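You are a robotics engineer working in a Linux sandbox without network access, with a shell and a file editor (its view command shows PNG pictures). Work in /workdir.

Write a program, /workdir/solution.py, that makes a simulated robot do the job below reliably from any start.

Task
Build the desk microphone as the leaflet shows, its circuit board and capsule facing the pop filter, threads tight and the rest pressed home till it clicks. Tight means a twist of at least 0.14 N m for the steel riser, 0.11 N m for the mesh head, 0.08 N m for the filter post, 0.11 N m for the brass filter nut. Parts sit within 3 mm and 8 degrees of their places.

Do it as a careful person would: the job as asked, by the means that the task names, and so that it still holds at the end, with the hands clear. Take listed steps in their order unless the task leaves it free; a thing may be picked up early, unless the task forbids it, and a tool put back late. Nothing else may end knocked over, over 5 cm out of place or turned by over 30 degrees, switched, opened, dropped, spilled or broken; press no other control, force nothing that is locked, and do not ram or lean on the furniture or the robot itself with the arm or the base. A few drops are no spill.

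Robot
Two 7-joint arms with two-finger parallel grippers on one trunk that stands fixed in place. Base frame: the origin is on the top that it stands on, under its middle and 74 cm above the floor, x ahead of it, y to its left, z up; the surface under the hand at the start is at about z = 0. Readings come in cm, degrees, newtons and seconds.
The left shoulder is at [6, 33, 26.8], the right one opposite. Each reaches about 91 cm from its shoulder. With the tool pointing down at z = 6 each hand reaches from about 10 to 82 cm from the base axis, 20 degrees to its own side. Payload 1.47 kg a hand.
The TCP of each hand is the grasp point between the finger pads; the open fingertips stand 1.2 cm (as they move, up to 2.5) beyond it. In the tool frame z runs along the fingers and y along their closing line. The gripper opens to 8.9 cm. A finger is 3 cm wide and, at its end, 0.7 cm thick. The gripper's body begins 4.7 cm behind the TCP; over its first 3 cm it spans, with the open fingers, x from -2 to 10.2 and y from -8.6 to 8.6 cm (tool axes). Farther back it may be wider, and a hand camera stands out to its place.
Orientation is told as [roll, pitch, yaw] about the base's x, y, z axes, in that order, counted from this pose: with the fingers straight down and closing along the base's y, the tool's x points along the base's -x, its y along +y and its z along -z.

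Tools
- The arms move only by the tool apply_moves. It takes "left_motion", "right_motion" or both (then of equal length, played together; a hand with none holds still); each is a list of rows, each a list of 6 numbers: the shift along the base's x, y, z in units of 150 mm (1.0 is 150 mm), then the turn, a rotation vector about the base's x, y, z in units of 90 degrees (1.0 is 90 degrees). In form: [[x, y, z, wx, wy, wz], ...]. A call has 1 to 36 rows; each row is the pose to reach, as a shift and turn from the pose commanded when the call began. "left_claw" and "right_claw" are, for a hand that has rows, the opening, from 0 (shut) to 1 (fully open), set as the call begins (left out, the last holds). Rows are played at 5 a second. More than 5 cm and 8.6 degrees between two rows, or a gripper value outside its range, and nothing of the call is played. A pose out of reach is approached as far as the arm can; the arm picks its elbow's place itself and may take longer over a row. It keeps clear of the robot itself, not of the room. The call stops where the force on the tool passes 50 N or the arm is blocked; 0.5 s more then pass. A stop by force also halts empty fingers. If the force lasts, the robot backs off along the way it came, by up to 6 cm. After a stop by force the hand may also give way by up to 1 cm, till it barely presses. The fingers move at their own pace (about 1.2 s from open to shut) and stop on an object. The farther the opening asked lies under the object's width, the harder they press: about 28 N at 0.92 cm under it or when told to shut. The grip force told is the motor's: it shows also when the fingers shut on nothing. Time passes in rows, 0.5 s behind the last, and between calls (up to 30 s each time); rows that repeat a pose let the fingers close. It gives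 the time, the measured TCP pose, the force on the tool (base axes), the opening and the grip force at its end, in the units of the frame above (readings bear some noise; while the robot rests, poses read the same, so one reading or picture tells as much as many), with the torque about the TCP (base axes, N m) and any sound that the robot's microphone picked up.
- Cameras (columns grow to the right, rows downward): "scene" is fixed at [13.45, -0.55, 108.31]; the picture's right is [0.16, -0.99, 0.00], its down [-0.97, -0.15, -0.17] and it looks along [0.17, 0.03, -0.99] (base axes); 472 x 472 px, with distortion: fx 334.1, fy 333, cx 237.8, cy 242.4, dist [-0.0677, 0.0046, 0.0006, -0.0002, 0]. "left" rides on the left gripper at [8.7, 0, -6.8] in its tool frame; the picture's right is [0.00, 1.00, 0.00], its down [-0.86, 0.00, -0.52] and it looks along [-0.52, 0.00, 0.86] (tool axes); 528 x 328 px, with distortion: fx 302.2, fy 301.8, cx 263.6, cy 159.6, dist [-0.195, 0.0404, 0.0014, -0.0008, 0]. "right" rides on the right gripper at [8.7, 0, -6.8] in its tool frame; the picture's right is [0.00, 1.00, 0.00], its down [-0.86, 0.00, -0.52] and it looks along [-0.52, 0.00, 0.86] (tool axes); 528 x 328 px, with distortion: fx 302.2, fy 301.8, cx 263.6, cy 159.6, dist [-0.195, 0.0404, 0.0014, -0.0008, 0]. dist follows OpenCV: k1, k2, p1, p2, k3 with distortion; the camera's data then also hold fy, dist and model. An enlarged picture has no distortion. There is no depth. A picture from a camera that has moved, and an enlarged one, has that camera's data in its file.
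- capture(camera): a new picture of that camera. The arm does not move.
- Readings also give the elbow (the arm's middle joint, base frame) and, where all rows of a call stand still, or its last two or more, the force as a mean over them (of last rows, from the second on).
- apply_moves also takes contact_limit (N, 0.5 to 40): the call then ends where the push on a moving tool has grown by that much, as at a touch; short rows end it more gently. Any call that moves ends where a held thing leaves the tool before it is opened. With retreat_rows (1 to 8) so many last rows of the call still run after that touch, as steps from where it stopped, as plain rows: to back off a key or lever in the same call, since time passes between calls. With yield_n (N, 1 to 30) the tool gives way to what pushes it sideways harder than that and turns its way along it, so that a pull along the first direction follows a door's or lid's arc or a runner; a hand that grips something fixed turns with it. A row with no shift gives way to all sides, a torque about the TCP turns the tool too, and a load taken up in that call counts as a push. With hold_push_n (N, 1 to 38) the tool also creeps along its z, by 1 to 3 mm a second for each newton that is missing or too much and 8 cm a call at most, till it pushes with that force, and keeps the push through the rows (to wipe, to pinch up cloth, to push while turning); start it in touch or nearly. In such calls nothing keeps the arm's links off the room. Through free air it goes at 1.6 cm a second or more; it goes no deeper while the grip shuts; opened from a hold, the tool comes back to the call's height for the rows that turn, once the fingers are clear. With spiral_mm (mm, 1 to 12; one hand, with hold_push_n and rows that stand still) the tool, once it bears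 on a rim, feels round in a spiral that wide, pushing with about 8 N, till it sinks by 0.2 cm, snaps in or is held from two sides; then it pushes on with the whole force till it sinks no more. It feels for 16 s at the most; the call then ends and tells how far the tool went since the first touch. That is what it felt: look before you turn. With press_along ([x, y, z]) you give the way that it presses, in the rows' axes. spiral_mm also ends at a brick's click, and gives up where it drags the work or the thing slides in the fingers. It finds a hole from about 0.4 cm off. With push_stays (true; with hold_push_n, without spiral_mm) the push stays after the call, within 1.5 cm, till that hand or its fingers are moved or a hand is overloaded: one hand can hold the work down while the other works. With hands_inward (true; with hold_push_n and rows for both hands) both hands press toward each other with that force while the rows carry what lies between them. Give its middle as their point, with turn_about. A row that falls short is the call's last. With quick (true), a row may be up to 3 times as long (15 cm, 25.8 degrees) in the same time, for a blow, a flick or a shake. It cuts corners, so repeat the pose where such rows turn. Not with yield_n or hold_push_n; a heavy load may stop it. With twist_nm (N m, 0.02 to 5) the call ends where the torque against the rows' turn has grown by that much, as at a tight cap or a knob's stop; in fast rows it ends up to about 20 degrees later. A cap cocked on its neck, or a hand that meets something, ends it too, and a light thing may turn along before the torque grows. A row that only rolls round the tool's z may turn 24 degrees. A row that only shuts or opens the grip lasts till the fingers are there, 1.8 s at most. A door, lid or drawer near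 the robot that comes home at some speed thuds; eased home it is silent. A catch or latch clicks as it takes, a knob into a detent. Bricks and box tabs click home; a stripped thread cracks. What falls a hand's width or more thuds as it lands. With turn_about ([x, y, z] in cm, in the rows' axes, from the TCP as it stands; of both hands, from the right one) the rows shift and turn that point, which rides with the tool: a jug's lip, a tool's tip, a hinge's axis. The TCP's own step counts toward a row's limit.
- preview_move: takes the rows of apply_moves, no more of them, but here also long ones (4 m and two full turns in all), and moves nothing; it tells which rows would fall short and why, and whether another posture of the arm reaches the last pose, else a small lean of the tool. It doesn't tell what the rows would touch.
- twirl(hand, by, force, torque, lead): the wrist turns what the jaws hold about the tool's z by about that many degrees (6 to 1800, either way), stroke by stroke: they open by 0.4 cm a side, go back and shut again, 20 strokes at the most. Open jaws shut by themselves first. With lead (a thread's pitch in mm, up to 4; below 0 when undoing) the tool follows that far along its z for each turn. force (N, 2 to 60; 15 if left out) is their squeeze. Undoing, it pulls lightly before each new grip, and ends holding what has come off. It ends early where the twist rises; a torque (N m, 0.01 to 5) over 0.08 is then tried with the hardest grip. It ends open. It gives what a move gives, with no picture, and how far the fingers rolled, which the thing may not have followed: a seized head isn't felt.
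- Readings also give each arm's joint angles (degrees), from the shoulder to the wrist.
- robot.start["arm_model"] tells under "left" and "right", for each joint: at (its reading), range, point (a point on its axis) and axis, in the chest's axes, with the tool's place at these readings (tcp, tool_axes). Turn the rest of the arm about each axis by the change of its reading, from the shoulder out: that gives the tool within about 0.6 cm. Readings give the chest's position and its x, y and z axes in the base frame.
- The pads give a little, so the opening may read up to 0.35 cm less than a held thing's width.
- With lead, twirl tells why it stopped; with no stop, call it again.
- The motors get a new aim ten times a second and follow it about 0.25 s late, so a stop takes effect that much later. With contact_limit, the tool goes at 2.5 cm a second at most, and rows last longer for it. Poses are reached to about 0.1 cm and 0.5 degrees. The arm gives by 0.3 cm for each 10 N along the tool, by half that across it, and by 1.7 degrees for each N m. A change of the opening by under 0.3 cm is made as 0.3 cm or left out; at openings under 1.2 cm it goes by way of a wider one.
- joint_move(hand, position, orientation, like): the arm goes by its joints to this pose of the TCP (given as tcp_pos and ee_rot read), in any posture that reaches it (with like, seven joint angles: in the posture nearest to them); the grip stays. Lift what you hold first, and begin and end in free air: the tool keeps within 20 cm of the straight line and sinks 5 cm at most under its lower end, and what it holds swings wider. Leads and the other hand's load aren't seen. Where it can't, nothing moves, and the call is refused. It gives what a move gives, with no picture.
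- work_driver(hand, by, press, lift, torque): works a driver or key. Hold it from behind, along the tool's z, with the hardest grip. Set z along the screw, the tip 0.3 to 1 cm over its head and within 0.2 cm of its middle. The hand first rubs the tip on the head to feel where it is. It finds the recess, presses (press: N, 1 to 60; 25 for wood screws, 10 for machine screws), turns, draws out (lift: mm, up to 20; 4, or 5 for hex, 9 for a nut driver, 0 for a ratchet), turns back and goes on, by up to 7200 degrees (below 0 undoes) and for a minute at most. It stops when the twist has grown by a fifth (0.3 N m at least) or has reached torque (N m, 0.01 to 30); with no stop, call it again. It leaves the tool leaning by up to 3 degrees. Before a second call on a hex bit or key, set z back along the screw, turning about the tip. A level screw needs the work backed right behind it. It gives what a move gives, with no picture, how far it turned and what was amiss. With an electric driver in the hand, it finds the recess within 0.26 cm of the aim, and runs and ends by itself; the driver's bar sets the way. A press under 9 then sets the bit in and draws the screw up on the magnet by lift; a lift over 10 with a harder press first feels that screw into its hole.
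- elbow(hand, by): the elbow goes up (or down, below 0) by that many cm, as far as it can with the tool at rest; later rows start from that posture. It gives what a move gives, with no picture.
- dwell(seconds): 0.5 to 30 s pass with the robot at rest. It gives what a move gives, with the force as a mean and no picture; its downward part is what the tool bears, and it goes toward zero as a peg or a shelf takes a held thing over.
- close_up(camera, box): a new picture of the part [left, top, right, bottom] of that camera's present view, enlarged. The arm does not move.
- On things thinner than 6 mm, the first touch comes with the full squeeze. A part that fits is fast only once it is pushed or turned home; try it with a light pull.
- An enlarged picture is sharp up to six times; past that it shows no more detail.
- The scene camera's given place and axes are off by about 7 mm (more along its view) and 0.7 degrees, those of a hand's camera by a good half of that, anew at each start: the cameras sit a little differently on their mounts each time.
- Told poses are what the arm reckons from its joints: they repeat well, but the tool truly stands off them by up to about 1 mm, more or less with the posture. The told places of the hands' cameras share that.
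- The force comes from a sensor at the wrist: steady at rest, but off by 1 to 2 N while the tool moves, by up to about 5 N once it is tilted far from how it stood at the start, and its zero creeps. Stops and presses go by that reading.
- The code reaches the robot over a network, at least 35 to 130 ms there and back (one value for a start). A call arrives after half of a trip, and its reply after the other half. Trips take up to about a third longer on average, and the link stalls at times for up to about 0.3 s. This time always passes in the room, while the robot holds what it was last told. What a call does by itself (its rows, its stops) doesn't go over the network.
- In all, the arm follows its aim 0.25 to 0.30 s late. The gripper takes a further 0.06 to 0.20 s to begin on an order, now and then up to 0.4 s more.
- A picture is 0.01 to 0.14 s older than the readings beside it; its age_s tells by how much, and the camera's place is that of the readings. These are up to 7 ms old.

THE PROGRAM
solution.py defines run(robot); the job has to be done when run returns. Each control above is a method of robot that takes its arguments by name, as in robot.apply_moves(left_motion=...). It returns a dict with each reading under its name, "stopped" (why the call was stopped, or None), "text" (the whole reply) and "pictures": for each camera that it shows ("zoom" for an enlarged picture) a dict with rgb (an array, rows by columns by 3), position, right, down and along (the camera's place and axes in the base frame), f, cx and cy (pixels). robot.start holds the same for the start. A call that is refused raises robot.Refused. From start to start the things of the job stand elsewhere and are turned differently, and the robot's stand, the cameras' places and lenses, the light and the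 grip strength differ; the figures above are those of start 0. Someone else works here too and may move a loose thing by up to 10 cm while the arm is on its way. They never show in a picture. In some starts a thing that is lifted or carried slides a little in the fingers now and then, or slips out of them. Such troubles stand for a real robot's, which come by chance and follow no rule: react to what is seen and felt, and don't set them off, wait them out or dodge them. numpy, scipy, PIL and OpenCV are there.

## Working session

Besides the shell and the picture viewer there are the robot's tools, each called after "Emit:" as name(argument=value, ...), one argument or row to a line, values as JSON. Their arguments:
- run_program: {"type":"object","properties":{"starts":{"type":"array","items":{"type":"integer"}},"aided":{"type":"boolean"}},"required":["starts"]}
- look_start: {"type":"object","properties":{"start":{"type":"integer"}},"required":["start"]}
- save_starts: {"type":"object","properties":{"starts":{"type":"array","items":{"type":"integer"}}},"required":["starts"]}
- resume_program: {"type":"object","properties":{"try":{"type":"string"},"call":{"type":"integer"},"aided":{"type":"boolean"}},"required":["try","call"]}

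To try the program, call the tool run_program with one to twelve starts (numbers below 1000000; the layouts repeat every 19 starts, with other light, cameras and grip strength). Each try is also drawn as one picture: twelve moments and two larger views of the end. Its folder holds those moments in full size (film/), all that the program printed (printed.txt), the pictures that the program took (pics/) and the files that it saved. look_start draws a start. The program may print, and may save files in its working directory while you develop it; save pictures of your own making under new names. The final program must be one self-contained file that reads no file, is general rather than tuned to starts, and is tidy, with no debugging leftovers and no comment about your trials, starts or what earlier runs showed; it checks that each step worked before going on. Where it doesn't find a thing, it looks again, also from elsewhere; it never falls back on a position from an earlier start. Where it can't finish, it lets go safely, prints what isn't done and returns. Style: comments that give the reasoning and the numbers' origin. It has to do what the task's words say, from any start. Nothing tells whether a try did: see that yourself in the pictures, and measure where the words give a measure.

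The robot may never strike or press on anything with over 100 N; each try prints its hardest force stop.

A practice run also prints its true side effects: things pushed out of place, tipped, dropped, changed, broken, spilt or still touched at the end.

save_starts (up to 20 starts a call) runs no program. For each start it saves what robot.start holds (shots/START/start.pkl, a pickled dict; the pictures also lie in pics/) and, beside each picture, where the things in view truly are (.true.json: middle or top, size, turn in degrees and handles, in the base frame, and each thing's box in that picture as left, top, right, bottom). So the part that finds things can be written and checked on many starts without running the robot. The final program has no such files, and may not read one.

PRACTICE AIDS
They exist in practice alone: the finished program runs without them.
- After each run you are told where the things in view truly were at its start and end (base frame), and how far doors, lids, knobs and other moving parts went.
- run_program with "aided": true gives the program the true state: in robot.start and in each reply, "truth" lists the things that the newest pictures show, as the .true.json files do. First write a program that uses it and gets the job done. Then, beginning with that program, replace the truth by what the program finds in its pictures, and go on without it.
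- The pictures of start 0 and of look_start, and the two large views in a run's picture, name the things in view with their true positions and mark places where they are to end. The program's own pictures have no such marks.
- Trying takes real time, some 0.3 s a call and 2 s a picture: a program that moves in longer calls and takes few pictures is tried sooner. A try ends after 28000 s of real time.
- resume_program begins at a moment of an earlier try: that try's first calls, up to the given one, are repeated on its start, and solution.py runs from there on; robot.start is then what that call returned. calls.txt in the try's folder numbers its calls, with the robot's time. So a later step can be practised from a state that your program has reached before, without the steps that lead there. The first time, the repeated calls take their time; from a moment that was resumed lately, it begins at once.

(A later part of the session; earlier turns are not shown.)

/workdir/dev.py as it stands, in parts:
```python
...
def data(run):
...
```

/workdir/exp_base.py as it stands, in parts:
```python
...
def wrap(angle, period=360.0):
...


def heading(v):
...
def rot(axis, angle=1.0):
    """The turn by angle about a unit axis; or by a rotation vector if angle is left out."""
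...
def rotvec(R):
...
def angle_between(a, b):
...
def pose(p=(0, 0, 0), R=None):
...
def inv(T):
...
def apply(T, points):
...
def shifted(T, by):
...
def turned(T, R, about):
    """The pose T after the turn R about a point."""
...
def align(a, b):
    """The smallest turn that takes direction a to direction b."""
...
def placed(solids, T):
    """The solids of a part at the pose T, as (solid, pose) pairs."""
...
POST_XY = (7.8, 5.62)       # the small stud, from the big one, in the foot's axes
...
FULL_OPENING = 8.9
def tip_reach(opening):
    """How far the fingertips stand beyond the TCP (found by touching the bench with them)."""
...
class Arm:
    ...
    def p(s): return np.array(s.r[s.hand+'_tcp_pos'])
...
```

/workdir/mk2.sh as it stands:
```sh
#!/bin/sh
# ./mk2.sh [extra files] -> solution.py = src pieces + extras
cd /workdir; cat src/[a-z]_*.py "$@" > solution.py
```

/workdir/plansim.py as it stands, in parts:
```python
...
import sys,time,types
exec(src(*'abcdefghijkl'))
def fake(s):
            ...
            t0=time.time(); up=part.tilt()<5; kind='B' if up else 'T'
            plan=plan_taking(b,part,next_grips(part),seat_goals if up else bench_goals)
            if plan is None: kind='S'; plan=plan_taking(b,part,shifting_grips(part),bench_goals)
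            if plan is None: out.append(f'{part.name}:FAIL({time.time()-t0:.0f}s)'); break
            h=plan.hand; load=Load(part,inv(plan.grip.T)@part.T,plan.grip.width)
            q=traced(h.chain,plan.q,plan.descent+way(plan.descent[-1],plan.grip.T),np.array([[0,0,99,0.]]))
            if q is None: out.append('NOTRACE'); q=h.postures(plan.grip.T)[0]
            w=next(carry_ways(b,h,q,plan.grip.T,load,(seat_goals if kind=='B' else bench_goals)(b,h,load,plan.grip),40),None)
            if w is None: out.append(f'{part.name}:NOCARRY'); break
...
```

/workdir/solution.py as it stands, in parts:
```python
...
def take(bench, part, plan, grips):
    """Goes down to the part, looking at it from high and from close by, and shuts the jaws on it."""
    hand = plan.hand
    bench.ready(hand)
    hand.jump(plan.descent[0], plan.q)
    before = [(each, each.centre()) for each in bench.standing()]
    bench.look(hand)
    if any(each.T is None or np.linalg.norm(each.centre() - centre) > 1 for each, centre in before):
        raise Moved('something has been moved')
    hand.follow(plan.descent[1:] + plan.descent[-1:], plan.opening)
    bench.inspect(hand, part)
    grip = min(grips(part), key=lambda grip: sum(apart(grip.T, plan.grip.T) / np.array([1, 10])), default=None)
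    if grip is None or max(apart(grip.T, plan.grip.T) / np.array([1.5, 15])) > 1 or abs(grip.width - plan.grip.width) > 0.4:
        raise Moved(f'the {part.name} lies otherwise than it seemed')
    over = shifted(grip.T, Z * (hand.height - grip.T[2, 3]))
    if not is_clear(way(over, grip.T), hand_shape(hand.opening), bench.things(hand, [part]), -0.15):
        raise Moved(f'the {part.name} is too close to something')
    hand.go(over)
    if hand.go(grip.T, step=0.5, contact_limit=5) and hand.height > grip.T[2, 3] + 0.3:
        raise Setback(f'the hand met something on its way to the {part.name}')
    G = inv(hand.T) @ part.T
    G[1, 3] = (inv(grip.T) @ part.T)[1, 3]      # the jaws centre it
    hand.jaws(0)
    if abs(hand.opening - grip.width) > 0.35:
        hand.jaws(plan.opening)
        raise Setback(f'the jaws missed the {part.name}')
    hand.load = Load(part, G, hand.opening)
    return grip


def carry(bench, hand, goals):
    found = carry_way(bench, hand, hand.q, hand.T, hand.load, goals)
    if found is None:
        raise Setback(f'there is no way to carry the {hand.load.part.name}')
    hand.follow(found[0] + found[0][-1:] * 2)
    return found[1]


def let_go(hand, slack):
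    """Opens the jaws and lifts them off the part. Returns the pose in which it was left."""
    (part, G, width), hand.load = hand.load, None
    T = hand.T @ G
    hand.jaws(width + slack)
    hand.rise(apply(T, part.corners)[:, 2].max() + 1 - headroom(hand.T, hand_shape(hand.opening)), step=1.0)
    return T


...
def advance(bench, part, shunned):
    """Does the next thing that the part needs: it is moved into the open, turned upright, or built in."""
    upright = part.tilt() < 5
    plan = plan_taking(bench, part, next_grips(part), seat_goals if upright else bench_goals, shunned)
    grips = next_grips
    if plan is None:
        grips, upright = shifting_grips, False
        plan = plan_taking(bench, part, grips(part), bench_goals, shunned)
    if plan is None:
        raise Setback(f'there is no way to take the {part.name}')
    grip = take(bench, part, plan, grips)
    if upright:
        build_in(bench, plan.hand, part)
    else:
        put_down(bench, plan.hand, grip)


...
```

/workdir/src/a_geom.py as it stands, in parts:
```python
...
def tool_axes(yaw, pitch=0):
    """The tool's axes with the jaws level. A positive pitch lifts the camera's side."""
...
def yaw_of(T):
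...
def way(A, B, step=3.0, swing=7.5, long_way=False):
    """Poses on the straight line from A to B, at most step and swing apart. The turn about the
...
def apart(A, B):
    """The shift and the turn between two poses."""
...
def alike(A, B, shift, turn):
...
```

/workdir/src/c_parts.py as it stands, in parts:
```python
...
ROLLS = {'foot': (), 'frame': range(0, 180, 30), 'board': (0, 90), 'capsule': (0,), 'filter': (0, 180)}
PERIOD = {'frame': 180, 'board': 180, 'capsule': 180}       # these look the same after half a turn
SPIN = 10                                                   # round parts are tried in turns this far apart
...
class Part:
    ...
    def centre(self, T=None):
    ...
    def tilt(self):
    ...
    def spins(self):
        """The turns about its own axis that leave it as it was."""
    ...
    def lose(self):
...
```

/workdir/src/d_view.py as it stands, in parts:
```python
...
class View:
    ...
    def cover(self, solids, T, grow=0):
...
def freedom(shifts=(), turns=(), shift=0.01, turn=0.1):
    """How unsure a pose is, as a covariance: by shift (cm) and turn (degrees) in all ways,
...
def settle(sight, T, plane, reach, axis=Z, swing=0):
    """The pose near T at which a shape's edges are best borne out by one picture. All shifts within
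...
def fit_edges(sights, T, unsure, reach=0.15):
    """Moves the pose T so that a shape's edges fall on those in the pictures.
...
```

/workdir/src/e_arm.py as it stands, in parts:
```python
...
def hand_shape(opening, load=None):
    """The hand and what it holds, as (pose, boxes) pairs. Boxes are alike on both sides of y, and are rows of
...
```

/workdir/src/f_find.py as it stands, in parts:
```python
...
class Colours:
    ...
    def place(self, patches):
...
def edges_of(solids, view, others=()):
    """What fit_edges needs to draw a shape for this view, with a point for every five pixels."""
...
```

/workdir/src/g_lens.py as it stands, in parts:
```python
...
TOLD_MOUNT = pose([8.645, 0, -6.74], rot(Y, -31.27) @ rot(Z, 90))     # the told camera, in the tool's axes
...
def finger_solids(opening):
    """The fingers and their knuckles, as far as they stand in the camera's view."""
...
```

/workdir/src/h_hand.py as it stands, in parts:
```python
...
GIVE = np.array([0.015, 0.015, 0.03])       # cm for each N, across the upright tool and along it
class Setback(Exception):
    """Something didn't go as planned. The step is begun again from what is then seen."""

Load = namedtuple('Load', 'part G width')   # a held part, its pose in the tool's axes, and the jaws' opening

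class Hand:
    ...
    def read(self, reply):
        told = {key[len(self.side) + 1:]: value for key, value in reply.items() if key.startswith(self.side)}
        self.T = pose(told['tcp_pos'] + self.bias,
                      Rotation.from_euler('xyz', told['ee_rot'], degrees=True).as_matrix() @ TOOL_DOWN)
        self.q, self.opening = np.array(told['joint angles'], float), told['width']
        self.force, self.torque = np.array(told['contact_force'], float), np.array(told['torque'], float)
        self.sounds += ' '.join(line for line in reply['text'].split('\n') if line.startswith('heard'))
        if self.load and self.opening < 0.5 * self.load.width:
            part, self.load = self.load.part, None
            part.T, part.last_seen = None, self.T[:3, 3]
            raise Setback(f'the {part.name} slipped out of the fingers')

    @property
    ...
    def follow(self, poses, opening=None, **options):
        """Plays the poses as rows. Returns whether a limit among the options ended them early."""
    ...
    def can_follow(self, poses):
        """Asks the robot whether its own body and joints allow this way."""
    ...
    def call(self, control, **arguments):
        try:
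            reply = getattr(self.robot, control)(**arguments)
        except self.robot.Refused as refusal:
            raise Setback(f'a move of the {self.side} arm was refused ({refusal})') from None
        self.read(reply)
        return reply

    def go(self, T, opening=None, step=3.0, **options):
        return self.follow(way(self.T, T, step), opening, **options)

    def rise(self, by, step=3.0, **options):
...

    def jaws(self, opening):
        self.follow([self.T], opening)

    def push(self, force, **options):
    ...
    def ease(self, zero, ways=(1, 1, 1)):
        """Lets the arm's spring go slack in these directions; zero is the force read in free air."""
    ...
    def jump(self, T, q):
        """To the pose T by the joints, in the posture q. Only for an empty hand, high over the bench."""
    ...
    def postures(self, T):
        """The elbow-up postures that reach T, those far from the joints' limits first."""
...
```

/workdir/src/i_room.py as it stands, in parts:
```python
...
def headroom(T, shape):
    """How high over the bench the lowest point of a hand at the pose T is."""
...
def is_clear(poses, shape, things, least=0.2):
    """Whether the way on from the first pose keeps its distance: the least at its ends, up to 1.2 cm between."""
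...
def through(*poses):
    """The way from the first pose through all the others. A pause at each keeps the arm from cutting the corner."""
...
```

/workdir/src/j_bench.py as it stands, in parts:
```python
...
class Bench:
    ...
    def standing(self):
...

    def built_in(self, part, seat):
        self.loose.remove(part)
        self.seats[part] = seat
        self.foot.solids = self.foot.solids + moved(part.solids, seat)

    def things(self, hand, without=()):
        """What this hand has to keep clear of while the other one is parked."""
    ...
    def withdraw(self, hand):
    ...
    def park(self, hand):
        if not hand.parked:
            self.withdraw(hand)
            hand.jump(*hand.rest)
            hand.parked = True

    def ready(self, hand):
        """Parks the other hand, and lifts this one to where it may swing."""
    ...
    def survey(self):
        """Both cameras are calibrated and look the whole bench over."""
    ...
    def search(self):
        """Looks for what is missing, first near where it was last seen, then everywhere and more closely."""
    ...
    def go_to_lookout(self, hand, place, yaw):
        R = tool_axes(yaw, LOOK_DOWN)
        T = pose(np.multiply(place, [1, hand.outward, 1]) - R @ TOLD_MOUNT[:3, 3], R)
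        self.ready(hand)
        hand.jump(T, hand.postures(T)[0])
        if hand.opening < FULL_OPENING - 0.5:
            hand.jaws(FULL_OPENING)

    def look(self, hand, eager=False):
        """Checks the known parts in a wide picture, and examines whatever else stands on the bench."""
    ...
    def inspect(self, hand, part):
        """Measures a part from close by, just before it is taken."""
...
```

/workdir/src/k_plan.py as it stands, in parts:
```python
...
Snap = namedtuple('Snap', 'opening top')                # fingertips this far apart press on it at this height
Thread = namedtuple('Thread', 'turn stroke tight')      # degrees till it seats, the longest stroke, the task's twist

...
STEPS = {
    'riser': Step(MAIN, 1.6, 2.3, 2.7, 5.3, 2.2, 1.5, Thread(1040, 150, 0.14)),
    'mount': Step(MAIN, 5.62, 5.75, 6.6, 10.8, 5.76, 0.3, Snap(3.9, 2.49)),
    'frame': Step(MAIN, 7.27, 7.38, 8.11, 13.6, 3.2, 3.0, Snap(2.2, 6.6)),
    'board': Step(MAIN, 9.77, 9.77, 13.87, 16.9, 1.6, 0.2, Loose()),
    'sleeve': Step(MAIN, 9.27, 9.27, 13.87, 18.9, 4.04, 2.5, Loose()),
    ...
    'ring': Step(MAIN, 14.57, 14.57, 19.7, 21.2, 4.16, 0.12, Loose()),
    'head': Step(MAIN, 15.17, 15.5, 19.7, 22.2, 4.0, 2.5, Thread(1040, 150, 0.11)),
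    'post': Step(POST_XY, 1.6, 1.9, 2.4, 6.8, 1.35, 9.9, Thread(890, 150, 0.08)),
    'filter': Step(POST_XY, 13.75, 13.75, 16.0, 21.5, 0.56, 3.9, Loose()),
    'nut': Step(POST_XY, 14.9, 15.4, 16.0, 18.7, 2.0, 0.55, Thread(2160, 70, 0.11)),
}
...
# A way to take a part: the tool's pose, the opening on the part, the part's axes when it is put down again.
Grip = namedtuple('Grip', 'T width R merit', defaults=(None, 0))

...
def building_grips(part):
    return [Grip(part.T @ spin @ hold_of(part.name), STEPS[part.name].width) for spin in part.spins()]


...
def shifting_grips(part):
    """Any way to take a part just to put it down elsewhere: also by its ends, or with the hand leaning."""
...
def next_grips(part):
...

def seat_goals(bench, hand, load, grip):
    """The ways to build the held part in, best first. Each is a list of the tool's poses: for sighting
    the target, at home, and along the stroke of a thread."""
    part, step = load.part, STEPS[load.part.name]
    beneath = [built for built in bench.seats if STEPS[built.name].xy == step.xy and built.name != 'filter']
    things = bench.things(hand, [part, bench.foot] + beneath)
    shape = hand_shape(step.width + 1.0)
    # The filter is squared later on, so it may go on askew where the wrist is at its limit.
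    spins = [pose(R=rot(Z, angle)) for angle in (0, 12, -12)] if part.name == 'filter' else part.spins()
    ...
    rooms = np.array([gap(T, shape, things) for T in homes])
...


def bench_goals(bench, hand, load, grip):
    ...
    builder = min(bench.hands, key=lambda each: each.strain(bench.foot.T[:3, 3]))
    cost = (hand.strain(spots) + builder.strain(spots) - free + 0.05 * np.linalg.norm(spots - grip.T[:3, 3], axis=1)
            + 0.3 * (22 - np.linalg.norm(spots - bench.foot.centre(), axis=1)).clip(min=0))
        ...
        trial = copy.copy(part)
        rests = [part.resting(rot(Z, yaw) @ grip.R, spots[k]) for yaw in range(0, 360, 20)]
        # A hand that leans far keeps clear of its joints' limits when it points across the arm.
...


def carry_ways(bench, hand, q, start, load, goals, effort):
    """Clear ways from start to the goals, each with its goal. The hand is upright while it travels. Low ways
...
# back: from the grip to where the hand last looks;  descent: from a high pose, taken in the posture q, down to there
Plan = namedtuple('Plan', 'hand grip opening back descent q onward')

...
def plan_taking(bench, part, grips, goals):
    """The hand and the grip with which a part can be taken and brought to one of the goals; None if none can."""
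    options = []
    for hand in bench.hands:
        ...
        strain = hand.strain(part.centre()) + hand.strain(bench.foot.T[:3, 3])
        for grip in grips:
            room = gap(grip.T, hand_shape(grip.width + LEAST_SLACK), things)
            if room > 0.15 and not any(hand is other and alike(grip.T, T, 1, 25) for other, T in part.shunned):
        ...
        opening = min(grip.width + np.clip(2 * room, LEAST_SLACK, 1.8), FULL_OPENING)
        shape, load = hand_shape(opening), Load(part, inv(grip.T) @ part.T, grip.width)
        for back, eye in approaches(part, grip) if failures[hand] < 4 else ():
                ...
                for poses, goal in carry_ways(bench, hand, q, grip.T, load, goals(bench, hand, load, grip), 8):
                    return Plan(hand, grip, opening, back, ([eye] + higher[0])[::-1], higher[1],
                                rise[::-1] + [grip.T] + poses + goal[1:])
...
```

```bash
cd /workdir && python3 - <<'E'
def sub(f,a,b,n=1):
    s=open(f).read(); assert s.count(a)==n,(f,a,s.count(a)); open(f,'w').write(s.replace(a,b))
sub('src/h_hand.py',"Load = namedtuple('Load', 'part G width')   # a held part, its pose in the tool's axes, and the jaws' opening",
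"# A held part, its pose in the tool's axes, the jaws' opening on it, and its axes if it is put down again.\nLoad = namedtuple('Load', 'part G width R')")
sub('src/h_hand.py',"""        if self.load and self.opening < 0.5 * self.load.width:
            part, self.load = self.load.part, None
            part.T, part.last_seen = None, self.T[:3, 3]
            raise Setback(f'the {part.name} slipped out of the fingers')
""","""
    def check_hold(self, reply):
        \"\"\"The jaws are told to shut all the time, so they close in when a part gets away.\"\"\"
        load = self.load
        if self.opening > load.width - 0.3 and 'left the tool' not in str(reply['stopped']):
            return
        self.read(self.robot.dwell(seconds=1.5))
        if self.opening < 0.15:
            self.load, load.part.T, load.part.last_seen = None, None, self.T[:3, 3]
            raise Setback(f'the {load.part.name} slipped out of the fingers')
        if self.opening < load.width - 0.3:
            self.load = load._replace(width=self.opening)
            raise Setback(f'the {load.part.name} has shifted in the fingers')
""")
sub('src/h_hand.py',"""        self.read(reply)
        return reply
""","""        self.read(reply)
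        if self.load:
            self.check_hold(reply)
        return reply
""")
sub('src/h_hand.py',"""    def jaws(self, opening):
""","""    def rest_a_moment(self):
        \"\"\"The readings of a tool at rest are means, and free of the errors that moving brings.\"\"\"
        self.call('dwell', seconds=0.6)

    def jaws(self, opening):
""")
sub('src/j_bench.py',"""        self.withdraw(hand)

    # ---- looking""","""        self.withdraw(hand)
        if hand.opening < FULL_OPENING - 0.5:
            hand.jaws(FULL_OPENING)     # out of the camera's way

    # ---- looking""")
sub('src/j_bench.py',"""        hand.jump(T, hand.postures(T)[0])
        if hand.opening < FULL_OPENING - 0.5:
            hand.jaws(FULL_OPENING)
""","""        hand.jump(T, hand.postures(T)[0])
""")
sub('src/k_plan.py',"Grip = namedtuple('Grip', 'T width R merit', defaults=(None, 0))","Grip = namedtuple('Grip', 'T width R merit')")
sub('src/k_plan.py',"STEPS[part.name].width) for spin in part.spins()]","STEPS[part.name].width, part.T[:3, :3], 0) for spin in part.spins()]")
sub('src/k_plan.py',"(bench, hand, load, grip)","(bench, hand, load)",3)
sub('src/k_plan.py',"np.linalg.norm(spots - grip.T[:3, 3], axis=1)","np.linalg.norm(spots - part.centre(), axis=1)")
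sub('src/k_plan.py',"rot(Z, yaw) @ grip.R, spots[k])","rot(Z, yaw) @ load.R, spots[k])")
sub('src/k_plan.py',"Load(part, inv(grip.T) @ part.T, grip.width)","Load(part, inv(grip.T) @ part.T, grip.width, grip.R)")
sub('src/k_plan.py',"        for grip in grips:\n            room","        for grip in candidates:\n            room")
sub('src/k_plan.py','''None if none can."""
    options = []''','''None if none can."""
    options, candidates = [], grips(part)''')
sub('src/k_plan.py',"'hand grip opening back descent q onward'","'part grips hand grip opening back descent q onward'")
sub('src/k_plan.py',"Plan(hand, grip,","Plan(part, grips, hand, grip,")
sub('plansim.py',"next_grips(part),","next_grips,")
sub('plansim.py',"shifting_grips(part),","shifting_grips,")
sub('plansim.py',"plan.grip.width)","plan.grip.width,plan.grip.R)")
sub('plansim.py',"(b,h,load,plan.grip)","(b,h,load)")
sub('plansim.py',"'abcdefghijkl'","'abcdefghijk'")
E
cat > src/l_work.py <<'E'
# ======================================================================================
# Taking, carrying and putting down.
# ======================================================================================
def take(bench, plan):
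    """Goes down to the part, looking at it from high and from close by, and shuts the jaws on it."""
    part, hand = plan.part, plan.hand
    bench.ready(hand)
    part.shunned.append((hand, plan.grip.T))        # if this attempt fails, the next takes another grip
    hand.jump(plan.descent[0], plan.q)
    if not hand.can_follow(plan.descent[1:] + plan.onward):
        raise Setback(f"the {hand.side} arm can't take the {part.name} that way")
    before = [(each, each.centre()) for each in bench.standing()]
    bench.look(hand)
    if any(each.T is None or np.linalg.norm(each.centre() - centre) > 1 for each, centre in before):
        part.shunned.pop()
        raise Setback('something has been moved')
    hand.follow(plan.descent[1:] + plan.descent[-1:], plan.opening)
    bench.inspect(hand, part)
    grip = min(plan.grips(part), key=lambda grip: sum(apart(grip.T, plan.grip.T) / np.array([1, 10])), default=None)
    if grip is None or not alike(grip.T, plan.grip.T, 1.5, 15) or abs(grip.width - plan.grip.width) > 0.4:
        part.shunned.pop()
        raise Setback(f'the {part.name} lies otherwise than it seemed')
    over = shifted(grip.T, plan.back)
    if not is_clear([over] + way(over, grip.T), hand_shape(hand.opening), bench.things(hand, [part]), -0.15):
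        raise Setback(f'the {part.name} is too close to something')
    hand.follow(through(hand.T, over))
    if hand.go(grip.T, step=0.5, contact_limit=5) and not alike(hand.T, grip.T, 0.3, 3):
        hand.go(over)
        raise Setback(f'the hand met something on its way to the {part.name}')
    G = inv(hand.T) @ part.T
    G[1, 3] = (inv(grip.T) @ part.T)[1, 3]      # the jaws centre it
    hand.jaws(0)
    if not -0.45 < hand.opening - grip.width < 0.25:    # the pads give a little
        hand.jaws(plan.opening)
        hand.go(over)
        raise Setback(f'the jaws missed the {part.name}')
    hand.load, part.shunned = Load(part, G, hand.opening, grip.R), []


def carry(bench, hand, goals):
    """Brings the held part to the first of the goals that it can, and returns that goal."""
    for poses, goal in carry_ways(bench, hand, hand.q, hand.T, hand.load, goals(bench, hand, hand.load), 40):
        if hand.can_follow(poses + goal[1:]):
            hand.follow(poses + poses[-1:])
            return goal
    raise Setback(f'there is no way to carry the {hand.load.part.name}')


def let_go(hand, slack):
    """Opens the jaws and lifts them off the part."""
    load, hand.load = hand.load, None
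    top = apply(hand.T @ load.G, load.part.corners)[:, 2].max()
    hand.jaws(load.width + slack)
    hand.rise(top + 1 - headroom(hand.T, hand_shape(hand.opening)), step=1.0)


def put_down(bench, hand):
    """Lowers the held part onto a free spot till the bench is felt."""
    goal = carry(bench, hand, bench_goals)[-1]
    zero = hand.force
    for _ in range(3):      # the sensor's noise may end the way down early
        if not hand.go(shifted(goal, -0.8 * Z), step=0.12, contact_limit=2.5) or (hand.force - zero)[2] > 1.5:
            break
    hand.ease(zero)
    hand.load.part.T, hand.load.part.merit = goal @ hand.load.G, 0.0
    let_go(hand, 1.6)


E
cat > src/m_build.py <<'E'
# ======================================================================================
# Building a part in.
# ======================================================================================
def measure_foot(bench, hand):
    """Measures the foot anew by its outline: it may have been moved, or have turned with a thread."""
    view, foot = hand.view(), bench.foot
    if hand.load:
        view.blocked |= view.cover(hand.load.part.solids, hand.T @ hand.load.G, 6)
    sight = edges_of(foot.solids, view)
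    T = settle(sight, foot.T, (X, Y), 1.5, Z, 6)
    T, support = fit_edges([sight], T, freedom([0.5 * X, 0.5 * Y], [3 * Z]))
    if support < 0.2:
        foot.lose()
        raise Setback("the foot isn't where it was")
    foot.T = T
    return support


def measure_held(hand):
    """Measures how the part sits in the fingers. They fix it along y, but it can slide and swivel between them."""
    part, G = hand.load[:2]
    view = hand.view(apply(hand.T @ G, part.corners), 1.0)
    view.blocked[:] = False
    sight = edges_of(part.solids, view, placed(finger_solids(hand.opening)[::4], hand.T))
    x, y, z = hand.T[:3, :3].T
    T = settle(sight, hand.T @ G, (x, 0.3 * y), 0.6, y, 4)
    T, support = fit_edges([sight], T, freedom([0.3 * x, 0.1 * y, 0.05 * z], [2 * y]))
    hand.load = hand.load._replace(G=inv(hand.T) @ T)
    return support


def measure_target(bench, hand, step):
    """Measures the top of what the part goes onto, and returns the foot's pose that goes with it."""
    foot, part = bench.foot, hand.load.part
    target = [solid for solid in foot.solids[1:] if np.linalg.norm(solid.place[:2, 3] - step.xy) < 1
              and apply(solid.place, solid.corners())[:, 2].max() > step.rim - 5.6]
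    others = placed([solid for solid in foot.solids if solid not in target], foot.T)
    corners = np.vstack([apply(foot.T @ solid.place, solid.corners()) for solid in target])
    view = hand.view(corners[corners[:, 2] > step.rim - 5.6], 1.0)
    view.blocked |= view.cover(part.solids, hand.T @ hand.load.G, 4)
    sight = edges_of(target, view, others)
    T = settle(sight, foot.T, (X, Y), 0.6)
    return fit_edges([sight], T, freedom([0.3 * X, 0.3 * Y, 0.03 * Z], [2 * Z] * (part.name == 'board')))


def aim(bench, hand, step, goal):
    """Brings the held part right over its seat, and returns the seat's pose."""
    spin = inv(bench.foot.T @ pose([*step.xy, step.home])) @ goal[1] @ hand.load.G
    measure_foot(bench, hand)
    measure_held(hand)
    T, support = measure_target(bench, hand, step)
    seat = T @ pose([*step.xy, step.home]) @ spin
    seat[:3, :3] = align(seat[:3, 2], Z) @ seat[:3, :3]
    over = shifted(seat, Z * (step.rim + 0.8 - step.home)) @ inv(hand.load.G)
    hand.follow(way(hand.T, over, 1.0) + [over])
    return seat


def insert(hand, step):
    """Lowers the part till it sits. Where it stops short, it is pushed lightly, then felt round with."""
    def short():
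        return (hand.T @ hand.load.G)[2, 3] - step.sits

    hand.rest_a_moment()
    zero = hand.force
    for _ in range(6):
        hand.rise(-short() - 0.4, step=0.15, contact_limit=3)
        before = short()
        hand.push(5)
        if short() < 0.15:
            hand.ease(zero, (1, 1, 0))
            hand.ease(zero)
            return
        if short() > before - 0.2:
            hand.push(8, spiral_mm=3)
        hand.ease(zero)
    raise Setback(f"the {hand.load.part.name} doesn't go in")


def press(hand, seat, step):
    """Presses a part home with the fingertips, since it would slide through the jaws before it snaps."""
    over = pose([*seat[:2, 3], step.home + step.finish.top + tip_reach(step.finish.opening) + 0.9], tool_axes(yaw_of(hand.T)))
    hand.jaws(step.finish.opening)
    hand.follow(way(hand.T, over) + [over] * 3)
    zero = hand.force
    hand.rise(-1.3, step=0.12, contact_limit=3)
    for force in (8, 14, 20, 25, 30, 35):
        if 'snap' in hand.sounds:
            break
        hand.ease(zero, (1, 1, 0))      # the arm's give turns a part of the push sideways
        hand.push(force)
    hand.rise(2.5, step=0.5)
    return 'snap' in hand.sounds


class Wrench:
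    """The hand at work on a thread: it turns the part through a window of yaws, lets go, and turns back."""

    def __init__(self, hand, step, window):
        self.hand, self.step, self.window = hand, step, window
        self.axis, self.width = (hand.T @ hand.load.G)[:3, 3], hand.load.width
        self.first, self.total = yaw_of(hand.T), 0.0
        hand.load = None

    def roll(self, by, pace, **options):
        """Turns clockwise, by pace degrees a row. Returns whether a limit among the options ended that."""
        start, count = self.hand.T, int(np.ceil(abs(by) / pace))
        poses = [turned(start, rot(Z, -by * (k + 1) / count), self.axis) for k in range(count)]
        stopped = self.hand.follow(poses + poses[-1:], **options)
        self.total += wrap(yaw_of(start) - yaw_of(self.hand.T) - by / 2) + by / 2
        return stopped

    def start_pose(self):
        step = self.step
        height = step.sits - (step.sits - step.home) * min(1.0, self.total / step.finish.turn)
        return pose([*self.axis[:2], height + step.tips + tip_reach(self.width)], tool_axes(self.first))

    def release(self):
        self.hand.jaws(self.width + 1.0)

    def grip(self):
        """Takes hold at the window's beginning. Returns the twist that is read with nothing held."""
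        hand, start = self.hand, self.start_pose()
        hand.follow(way(hand.T, start, swing=8) + [start] * 3)
        force, torque = hand.force, hand.torque[2]
        hand.jaws(0)
        if abs(hand.opening - self.width) > 0.4:
            raise Setback('the part that is to be screwed on is no longer between the jaws')
        self.axis[:2] += ((hand.force - force) * GIVE)[:2]      # the jaws have found the true axis
        return torque

    def run_down(self):
        while self.total < 1.6 * self.step.finish.turn:
            seated = self.roll(self.window, 8, hold_push_n=3, twist_nm=0.05)
            self.release()
            if seated:
                return
            self.grip()

    def tighten(self):
        """Returns the twist that the thread bore in the end."""
        goal, twist = self.step.finish.goal, 0.0
        for _ in range(3):
            slack = self.grip()
            self.roll(min(self.window, 50), 1.5, twist_nm=goal)
            self.hand.rest_a_moment()
            twist = max(twist, self.hand.torque[2] - slack)
            self.release()
            if twist > 1.25 * self.step.finish.tight:
                break
        return twist


def square_filter(bench, hand, yaw):
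    """The nut drags the filter round as it comes down. Shutting the jaws on the disc turns it back."""
    yaw = bench.foot_yaw() + 90 + 180 * round((yaw - bench.foot_yaw() - 90) / 180)
    over_nut = shifted(hand.T, 7 * Z)
    T = pose(apply(bench.foot.T @ pose([*POST_XY, 0]), [0, -5.0, 20.7]), tool_axes(yaw))
    over = shifted(T, Z * (over_nut[2, 3] - T[2, 3]))
    hand.go(over_nut, step=1.0)
    hand.jaws(7.2)
    hand.follow(through(over_nut, over))
    hand.go(T, step=0.5, contact_limit=4)
    hand.jaws(0)
    hand.rest_a_moment()
    hand.jaws(3.0)
    hand.follow(through(hand.T, over, over_nut))


def build_in(bench, hand):
    part, step = hand.load.part, STEPS[hand.load.part.name]
    goal = carry(bench, hand, seat_goals)
    seat = aim(bench, hand, step, goal)
    hand.sounds = ''
    insert(hand, step)
    bench.built_in(part, pose([*step.xy, step.home]))
    if isinstance(step.finish, Thread):
        wrench = Wrench(hand, step, SPIN * (len(goal) - 2))
        wrench.run_down()
        if part.name == 'nut':
            square_filter(bench, hand, wrench.first - wrench.window / 2)
        twist = wrench.tighten()
        print(part.name, 'turned', round(wrench.total), 'twist', round(twist, 3))
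        hand.rise(part.height - step.tips + 1, step=1.0)
    else:
        let_go(hand, 1.0)
    if isinstance(step.finish, Snap):
        print(part.name, 'snap', press(hand, seat, step))


E
cat > src/n_run.py <<'E'
# ======================================================================================
# The job.
# ======================================================================================
class GiveUp(Exception):
    pass


def hindrances(bench, part):
    """The part itself, and then the parts near it or near its seat, the nearest first."""
    places = np.array([part.centre(), apply(bench.foot.T, [*STEPS[part.name].xy, 0])])
    spans = {other: cdist([other.centre()], places).min() - other.height for other in bench.loose if other.T is not None}
    return sorted((other for other in spans if spans[other] < 18), key=lambda other: (other is not part, spans[other]))


def advance(bench, part, cleared):
    """Does the next thing that the part needs: it is built in, or turned upright, or room is made for that."""
    ready = part.tilt() < 5
    plan = plan_taking(bench, part, next_grips, seat_goals if ready else bench_goals)
    if plan:
        take(bench, plan)
        return (build_in if ready else put_down)(bench, plan.hand)
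    for other in hindrances(bench, part):
        plan = other not in cleared and plan_taking(bench, other, shifting_grips, bench_goals)
        if plan:
            take(bench, plan)
            cleared.add(other)
            return put_down(bench, plan.hand)
    raise GiveUp(f'there is no way to take the {part.name}')


def work_on(bench, part):
    cleared = set()
    for _ in range(14):
        try:
            for hand in bench.hands:
                if hand.load:
                    put_down(bench, hand)
            bench.search()
            if part.T is None or bench.foot.T is None:
                raise GiveUp(f"the {(part if part.T is None else bench.foot).name} can't be found")
            advance(bench, part, cleared)
        except Setback as setback:
            print(f'Setback: {setback}.')
        if part in bench.seats:
            return
    raise GiveUp(f'the {part.name} could not be built in')


def run(robot):
    bench = Bench(robot)
    try:
        bench.survey()
        for part in list(bench.loose):
            work_on(bench, part)
    except GiveUp as reason:
        print(f'Not done: {reason}.')
    for hand in bench.hands:
        bench.park(hand)
E
python3 - <<'E'
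def sub(f,a,b,n=1):
    s=open(f).read(); assert s.count(a)==n,(f,a,s.count(a)); open(f,'w').write(s.replace(a,b))
import os; os.chdir('/workdir')
sub('src/k_plan.py',"Thread = namedtuple('Thread', 'turn stroke tight')      # degrees till it seats, the longest stroke, the task's twist",
"Thread = namedtuple('Thread', 'turn stroke tight goal')     # degrees till it seats, the longest stroke, the task's twist")
sub('src/k_plan.py',"Thread(1040, 150, 0.14)","Thread(1040, 150, 0.14, 0.19)")
sub('src/k_plan.py',"Thread(1040, 150, 0.11)","Thread(1040, 150, 0.11, 0.15)")
sub('src/k_plan.py',"Thread(890, 150, 0.08)","Thread(890, 150, 0.08, 0.15)")
sub('src/k_plan.py',"Thread(2160, 70, 0.11)","Thread(2160, 70, 0.11, 0.15)")
sub('src/j_bench.py',"    def built_in(self, part, seat):","""    def foot_yaw(self):
        return heading(self.foot.T[:3, 0])

    def built_in(self, part, seat):""")
E
cat > spy.py <<'E'


# ---------------- development only ----------------
import pickle, sys, time, traceback, os, builtins
np.set_printoptions(precision=2, suppress=True, linewidth=200)
class S: truth = {}; n = 0; t = 0; views = []; bench = None; stack = []; seen = {}
def log(*a):
    with open('log.txt', 'a') as f: builtins.print(f'[{S.n} {S.t:.0f}s]', *a, file=f)
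def detail(*a):
    with open('detail.txt', 'a') as f: builtins.print(f'[{S.n} {S.t:.0f}s]', *a, file=f)
def print(*a):
    log('##', *a); detail('##', *a)
def _name(t):
    return t['name'].split()[-1]
class Spy:
    def __init__(self, robot):
        self.r, self.start, self.Refused = robot, robot.start, robot.Refused
    def __getattr__(self, name):
        f = getattr(self.r, name)
        def g(**k):
            S.n += 1
            try: r = f(**k)
            except self.Refused as e:
                detail(name, 'REFUSED', e); raise
            S.t = r.get('time_s', S.t)
            if r.get('truth'):
                S.truth = {_name(t): t for t in r['truth']}
                for n, t in S.truth.items():
                    old = S.seen.get(n); S.seen[n] = t
                    busy = S.bench and (n == getattr(S, 'part', None) and any(x in S.stack for x in ('build_in', 'put_down')))
                    if old and 'centre' in t and not busy and np.linalg.norm(np.subtract(t['centre'], old['centre'])) > 0.35:
                        log('   MOVES', n, old['centre'], '->', t['centre'], 'tilt', t.get('tilt'), '/'.join(S.stack))
            if name in ('apply_moves', 'joint_move', 'dwell'):
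                side = k.get('hand') or ('left' if 'left_motion' in k else 'right' if 'right_motion' in k else S.side); S.side = side
                opts = {a: (round(b, 2) if isinstance(b, float) else b) for a, b in k.items() if not a.endswith('motion') and a not in ('position', 'orientation', 'like', 'hand')}
                t = S.truth.get(getattr(S, 'part', None), {})
                heard = [l for l in r['text'].split('\n') if l.startswith('heard')]
                detail(S.stack[-1:] and S.stack[-1], name[0], side[0], len(k.get(side + '_motion', [])), opts, np.array(r[side + '_tcp_pos']), np.array(r[side + '_ee_rot']).round(1),
                       'F', np.array(r[side + '_contact_force']).round(1), 'tz', r[side + '_torque'][2], 'w', r[side + '_width'], '|', t.get('centre'), t.get('yaw'), t.get('tilt'), (r['stopped'] or '')[:70], *heard)
                if heard and 'snap' not in heard[0]: log('   HEARD', *heard, '/'.join(S.stack))
                if r['stopped'] and not ({'contact_limit', 'twist_nm', 'spiral_mm'} & set(k)): log('   STOP', r['stopped'][:120], '/'.join(S.stack))
            if name == 'preview_move' and 'fall short' in r['text']: detail('preview', r['text'][-200:])
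            return r
        return g
def err(part, T, R=None):
    t = S.truth.get(part.name)
    if t is None or T is None: return 'no truth'
    d = part.centre(T) - t['centre']
    if R is not None: d = d @ R
    s = f"{d} tilt {angle_between(T[:3, 2], Z):.1f}/{t.get('tilt', 0)}"
    if part.name in ROLLS and t.get('tilt', 0) < 20: s += f" yaw {wrap(heading(T[:3, 0]) - t['yaw'], PERIOD.get(part.name, 360)):.1f}"
    return s
def spy_on(owner, name, before=None, after=None):
    f = globals()[name] if owner is None else getattr(owner, name)
    def g(*a, **k):
        S.stack.append(name)
        try:
            pre = before(*a) if before else None
            r = f(*a, **k)
            if after: after(r, pre, *a)
            return r
        finally: S.stack.pop()
    if owner is None: globals()[name] = g
    else: setattr(owner, name, g)
_view = Hand.view
def view(self, points=None, margin=1.0):
    v = _view(self, points, margin); b = S.bench
    S.views.append(dict(n=S.n, tag='/'.join(S.stack), side=self.side, jpg=cv2.imencode('.png', v.rgb)[1], f=v.focal, c=v.centre, dist=v.dist, T=self.T, mount=self.mount, cast=self.cast, opening=self.opening, q=self.q,
                        truth=S.truth, part=getattr(S, 'part', None), load=self.load and (self.load.part.name, *self.load[1:]), poses={p.name: p.T for p in [b.foot] + b.loose}, seats={p.name: s for p, s in b.seats.items()}))
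    return v
Hand.view = view
def _take(bench, plan):
    S.part = plan.part.name
    log('TAKE', plan.part.name, plan.hand.side, plan.grips.__name__, 'at', plan.grip.T[:3, 3].round(1), 'yaw %.0f lean %.0f' % (yaw_of(plan.grip.T), angle_between(plan.grip.T[:3, 2], -Z)), 'w %.2f/%.2f' % (plan.grip.width, plan.opening))
spy_on(None, 'take', _take, lambda r, pre, b, p: log('   taken w', p.hand.opening, err(p.part, p.hand.T @ p.hand.load.G, p.hand.T[:3, :3])))
spy_on(Bench, 'inspect', None, lambda r, pre, b, h, p: log('   inspect %.2f' % p.merit, err(p, p.T, h.T[:3, :3])))
spy_on(Bench, 'identify', None, lambda r, pre, b, h, parts, o, at, *a: None if len(a) > 1 else log('   identify', at.round(0)[:2], r and f'{r.name} {r.merit:.2f} {err(r, r.T)}'))
spy_on(Hand, 'calibrate', None, lambda r, pre, h: log('   calibrate', h.side, r, (inv(TOLD_MOUNT) @ h.mount)[:3, 3], rotvec(inv(TOLD_MOUNT) @ h.mount), h.cast))
spy_on(None, 'measure_foot', None, lambda r, pre, b, h: log('   foot %.2f' % r, err(b.foot, b.foot.T, h.T[:3, :3])))
spy_on(None, 'measure_held', lambda h: err(h.load.part, h.T @ h.load.G, h.T[:3, :3]), lambda r, pre, h: log('   held %.2f' % r, pre, '->', err(h.load.part, h.T @ h.load.G, h.T[:3, :3])))
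def _target(r, pre, b, h, step):
    t = S.truth.get('foot')
    if t: log('   target %.2f' % r[1], (apply(r[0], [*step.xy, 0]) - (np.multiply(t['centre'], [1, 1, 0]) + rot(Z, t['yaw']) @ [step.xy[0] - 1.9, step.xy[1] - 1.0, 0])) @ h.T[:3, :3])
spy_on(None, 'measure_target', None, _target)
spy_on(None, 'insert', lambda h, s: S.n, lambda r, pre, h, s: log('   inserted in', S.n - pre, 'calls; z %.2f' % ((h.T @ h.load.G)[2, 3] - s.sits), err(h.load.part, h.T @ h.load.G, h.T[:3, :3])))
def _built(r, pre, b, h):
    t = S.truth.get(S.part, {}); p = [p for p in b.seats if p.name == S.part][0]
    log('   BUILT', S.part, err(p, b.foot.T @ b.seats[p]))
spy_on(None, 'build_in', None, _built)
spy_on(None, 'put_down', None, lambda r, pre, b, h: log('   put down', [err(p, p.T) + str(p.centre().round(0)) for p in b.loose if p.name == S.part]))
for _n in ('carry', 'aim', 'press', 'let_go', 'square_filter'): spy_on(None, _n)
for _n in ('look', 'search', 'survey', 'withdraw', 'park'): spy_on(Bench, _n)
for _n in ('run_down', 'tighten'): spy_on(Wrench, _n)
_init = Bench.__init__
def init(self, robot):
    _init(self, robot); S.bench = self
Bench.__init__ = init
_run = run
def run(robot):
    t0 = time.time()
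    try: _run(Spy(robot))
    except Exception: log('CRASH', traceback.format_exc()[-1500:])
    pickle.dump(S.views, open('views.pkl', 'wb'))
    log('END real %.0f s cpu %.0f s' % (time.time() - t0, time.process_time()), len(S.views), 'views')
E
python3 -c "
import pickle;D=pickle.load(open('runs/027_start0/data.pkl','rb'));t=D[0]['truth'];print(type(t));print(list(t.items())[:2] if isinstance(t,dict) else t[:2])"; grep -n "truth" exp_base.py exp_common*.py | head -8; ./mk2.sh spy.py; python3 -c "import solution"
```

```text
<class 'dict'>
[('foot', {'name': 'cast microphone foot', 'centre': [40.1, 6.7, 1.4], 'size': [16.2, 13.0, 2.7], 'yaw': 8.0, 'tilt': 0, 'foot_top_z': [0.0, 2.7]}), ('board', {'name': 'circuit board', 'centre': [22.9, 11.4, 2.0], 'size': [1.6, 2.6, 4.0], 'yaw': -117.0, 'tilt': 0, 'foot_top_z': [0.0, 4.0]})]
exp_base.py:334:        extra={k:v for k,v in r.items() if not(k.startswith(('left','right','chest')) or k in('text','truth','pictures','time_s','stopped','arm_model'))}
exp_base.py:360:def truth(r):
exp_base.py:361:    return {t['name'].split()[-1]:t for t in r['truth']}
exp_base.py:369:    t=truth(H.r).get(n)
exp_base.py:400:    t=truth(H.r)[n]; c=np.array(t['centre'])+rot(Z,t['yaw'])@off
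exp_base.py:406:    t=truth(H.r)[n]; H.go([*xy,H.p[2]+bottom-t['foot_top_z'][0]],Rz(yaw)@R0)
exp_base.py:407:    t=truth(H.r)[n]; c=np.array(t['centre'])+rot(Z,t['yaw'])@off
exp_base.py:409:    save(H.pic(),'h_'+n,dict(hand=H.hand,p=H.p,R=H.R,t=truth(H.r)))
```

Emit:
run_program(
  starts=[0,5],
  aided=true,
)

```text
start 0: the program ran to its end; ended at 1043 s after 522 calls; force stops 0; side effects: none; picture: runs/031_start0/film.png
truly, at the start (base frame, cm): cast microphone foot middle [40.1, 6.7, 1.4], turned 8.0 degrees; circuit board middle [22.9, 11.4, 2.0], turned -117.0 degrees; blue body sleeve middle [34.0, 32.1, 2.5], turned -63.0 degrees; red trim ring middle [11.4, -12.9, 0.3], turned 95.0 degrees; pop filter middle [39.6, -26.0, 3.9], turned 148.0 degrees; steel riser middle [20.9, 6.2, 1.1], turned 6.0 degrees; shock mount middle [35.5, 41.6, 1.3], turned 99.0 degrees; microphone frame middle [18.6, -2.4, 2.0], turned 58.0 degrees; copper capsule deck middle [27.2, -18.5, 1.4], turned -92.0 degrees; gold capsule middle [52.7, -20.6, 0.7], turned -24.0 degrees; mesh head middle [49.5, -9.1, 2.1], turned 176.0 degrees; filter post middle [57.5, -6.2, 7.2], turned -81.0 degrees; brass filter nut middle [35.0, -5.5, 0.7], turned -67.0 degrees; leaflet middle [65.6, 23.6, 13.3], turned -84.0 degrees; solder station heat knob middle [63.0, -49.1, 2.8], turned to 0.0 degrees (shut 0.0, open 270.0)
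truly, at the end (base frame, cm): cast microphone foot middle [40.1, 6.7, 1.4], turned 8.0 degrees; circuit board middle [22.9, 11.4, 2.0], turned -117.0 degrees; blue body sleeve middle [34.0, 32.1, 2.5], turned -63.0 degrees; red trim ring middle [11.4, -12.9, 0.3], turned 95.0 degrees; pop filter middle [39.6, -26.0, 3.9], turned 148.0 degrees; steel riser middle [38.3, 5.5, 4.1], turned -30.0 degrees; shock mount middle [38.3, 5.5, 6.9], turned 107.0 degrees; microphone frame middle [19.6, 0.0, 1.5], turned 171.0 degrees; copper capsule deck middle [18.2, 0.8, 3.3], turned 9.0 degrees; gold capsule middle [52.7, -20.6, 0.7], turned -24.0 degrees; mesh head middle [49.5, -9.1, 2.1], turned 176.0 degrees; filter post middle [57.5, -6.2, 7.2], turned -81.0 degrees; brass filter nut middle [35.0, -5.5, 0.7], turned -67.0 degrees
truly, parts that move: solder station heat knob turns from 0 (shut) to 270 (open) degrees: 0 at the start, 0 to 0 on the way, 0 at the end

start 5: the program ran to its end; ended at 1479 s after 716 calls; force stops 0; side effects: none; picture: runs/031_start5/film.png
truly, at the start (base frame, cm): cast microphone foot middle [34.8, -1.1, 1.4], turned -88.0 degrees; circuit board middle [34.1, 21.0, 2.0], turned -62.0 degrees; blue body sleeve middle [21.2, 2.8, 2.5], turned 126.0 degrees; red trim ring middle [47.8, -2.2, 0.3], turned 153.0 degrees; pop filter middle [55.9, -16.3, 3.9], turned 141.0 degrees; steel riser middle [28.8, -14.8, 1.1], turned 154.0 degrees; shock mount middle [33.8, 31.0, 1.3], turned 74.0 degrees; microphone frame middle [44.3, -14.8, 2.0], turned 107.0 degrees; copper capsule deck middle [29.1, -36.4, 1.4], turned 9.0 degrees; gold capsule middle [42.5, -28.5, 0.7], turned -38.0 degrees; mesh head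 middle [56.2, -28.4, 2.1], turned -153.0 degrees; filter post middle [47.8, -22.1, 7.2], turned -103.0 degrees; brass filter nut middle [30.2, -24.7, 0.7], turned 72.0 degrees; leaflet middle [65.2, 18.3, 13.3], turned -96.0 degrees
truly, at the end (base frame, cm): cast microphone foot middle [34.9, -1.1, 1.4], turned -87.0 degrees; blue body sleeve middle [33.8, 0.7, 11.8], turned 39.0 degrees; red trim ring middle [33.8, 0.7, 14.9], turned 76.0 degrees; pop filter middle [55.9, -16.3, 3.9], turned 141.0 degrees; steel riser middle [33.8, 0.7, 4.1], turned 117.0 degrees; shock mount middle [33.8, 0.7, 6.9], turned -15.0 degrees; microphone frame middle [33.8, 0.7, 10.6], turned 93.0 degrees; copper capsule deck middle [33.8, 0.7, 15.3], turned -140.0 degrees; gold capsule middle [33.8, 0.7, 17.9], turned -87.0 degrees; mesh head middle [33.8, 0.7, 17.9], turned 108.0 degrees; filter post middle [39.7, -6.8, 8.8], turned 9.0 degrees; brass filter nut middle [20.1, -15.0, 0.7], turned -148.0 degrees
truly, parts that move: solder station heat knob turns from 0 (shut) to 270 (open) degrees: 0 at the start, 0 to 0 on the way, 0 at the end
```

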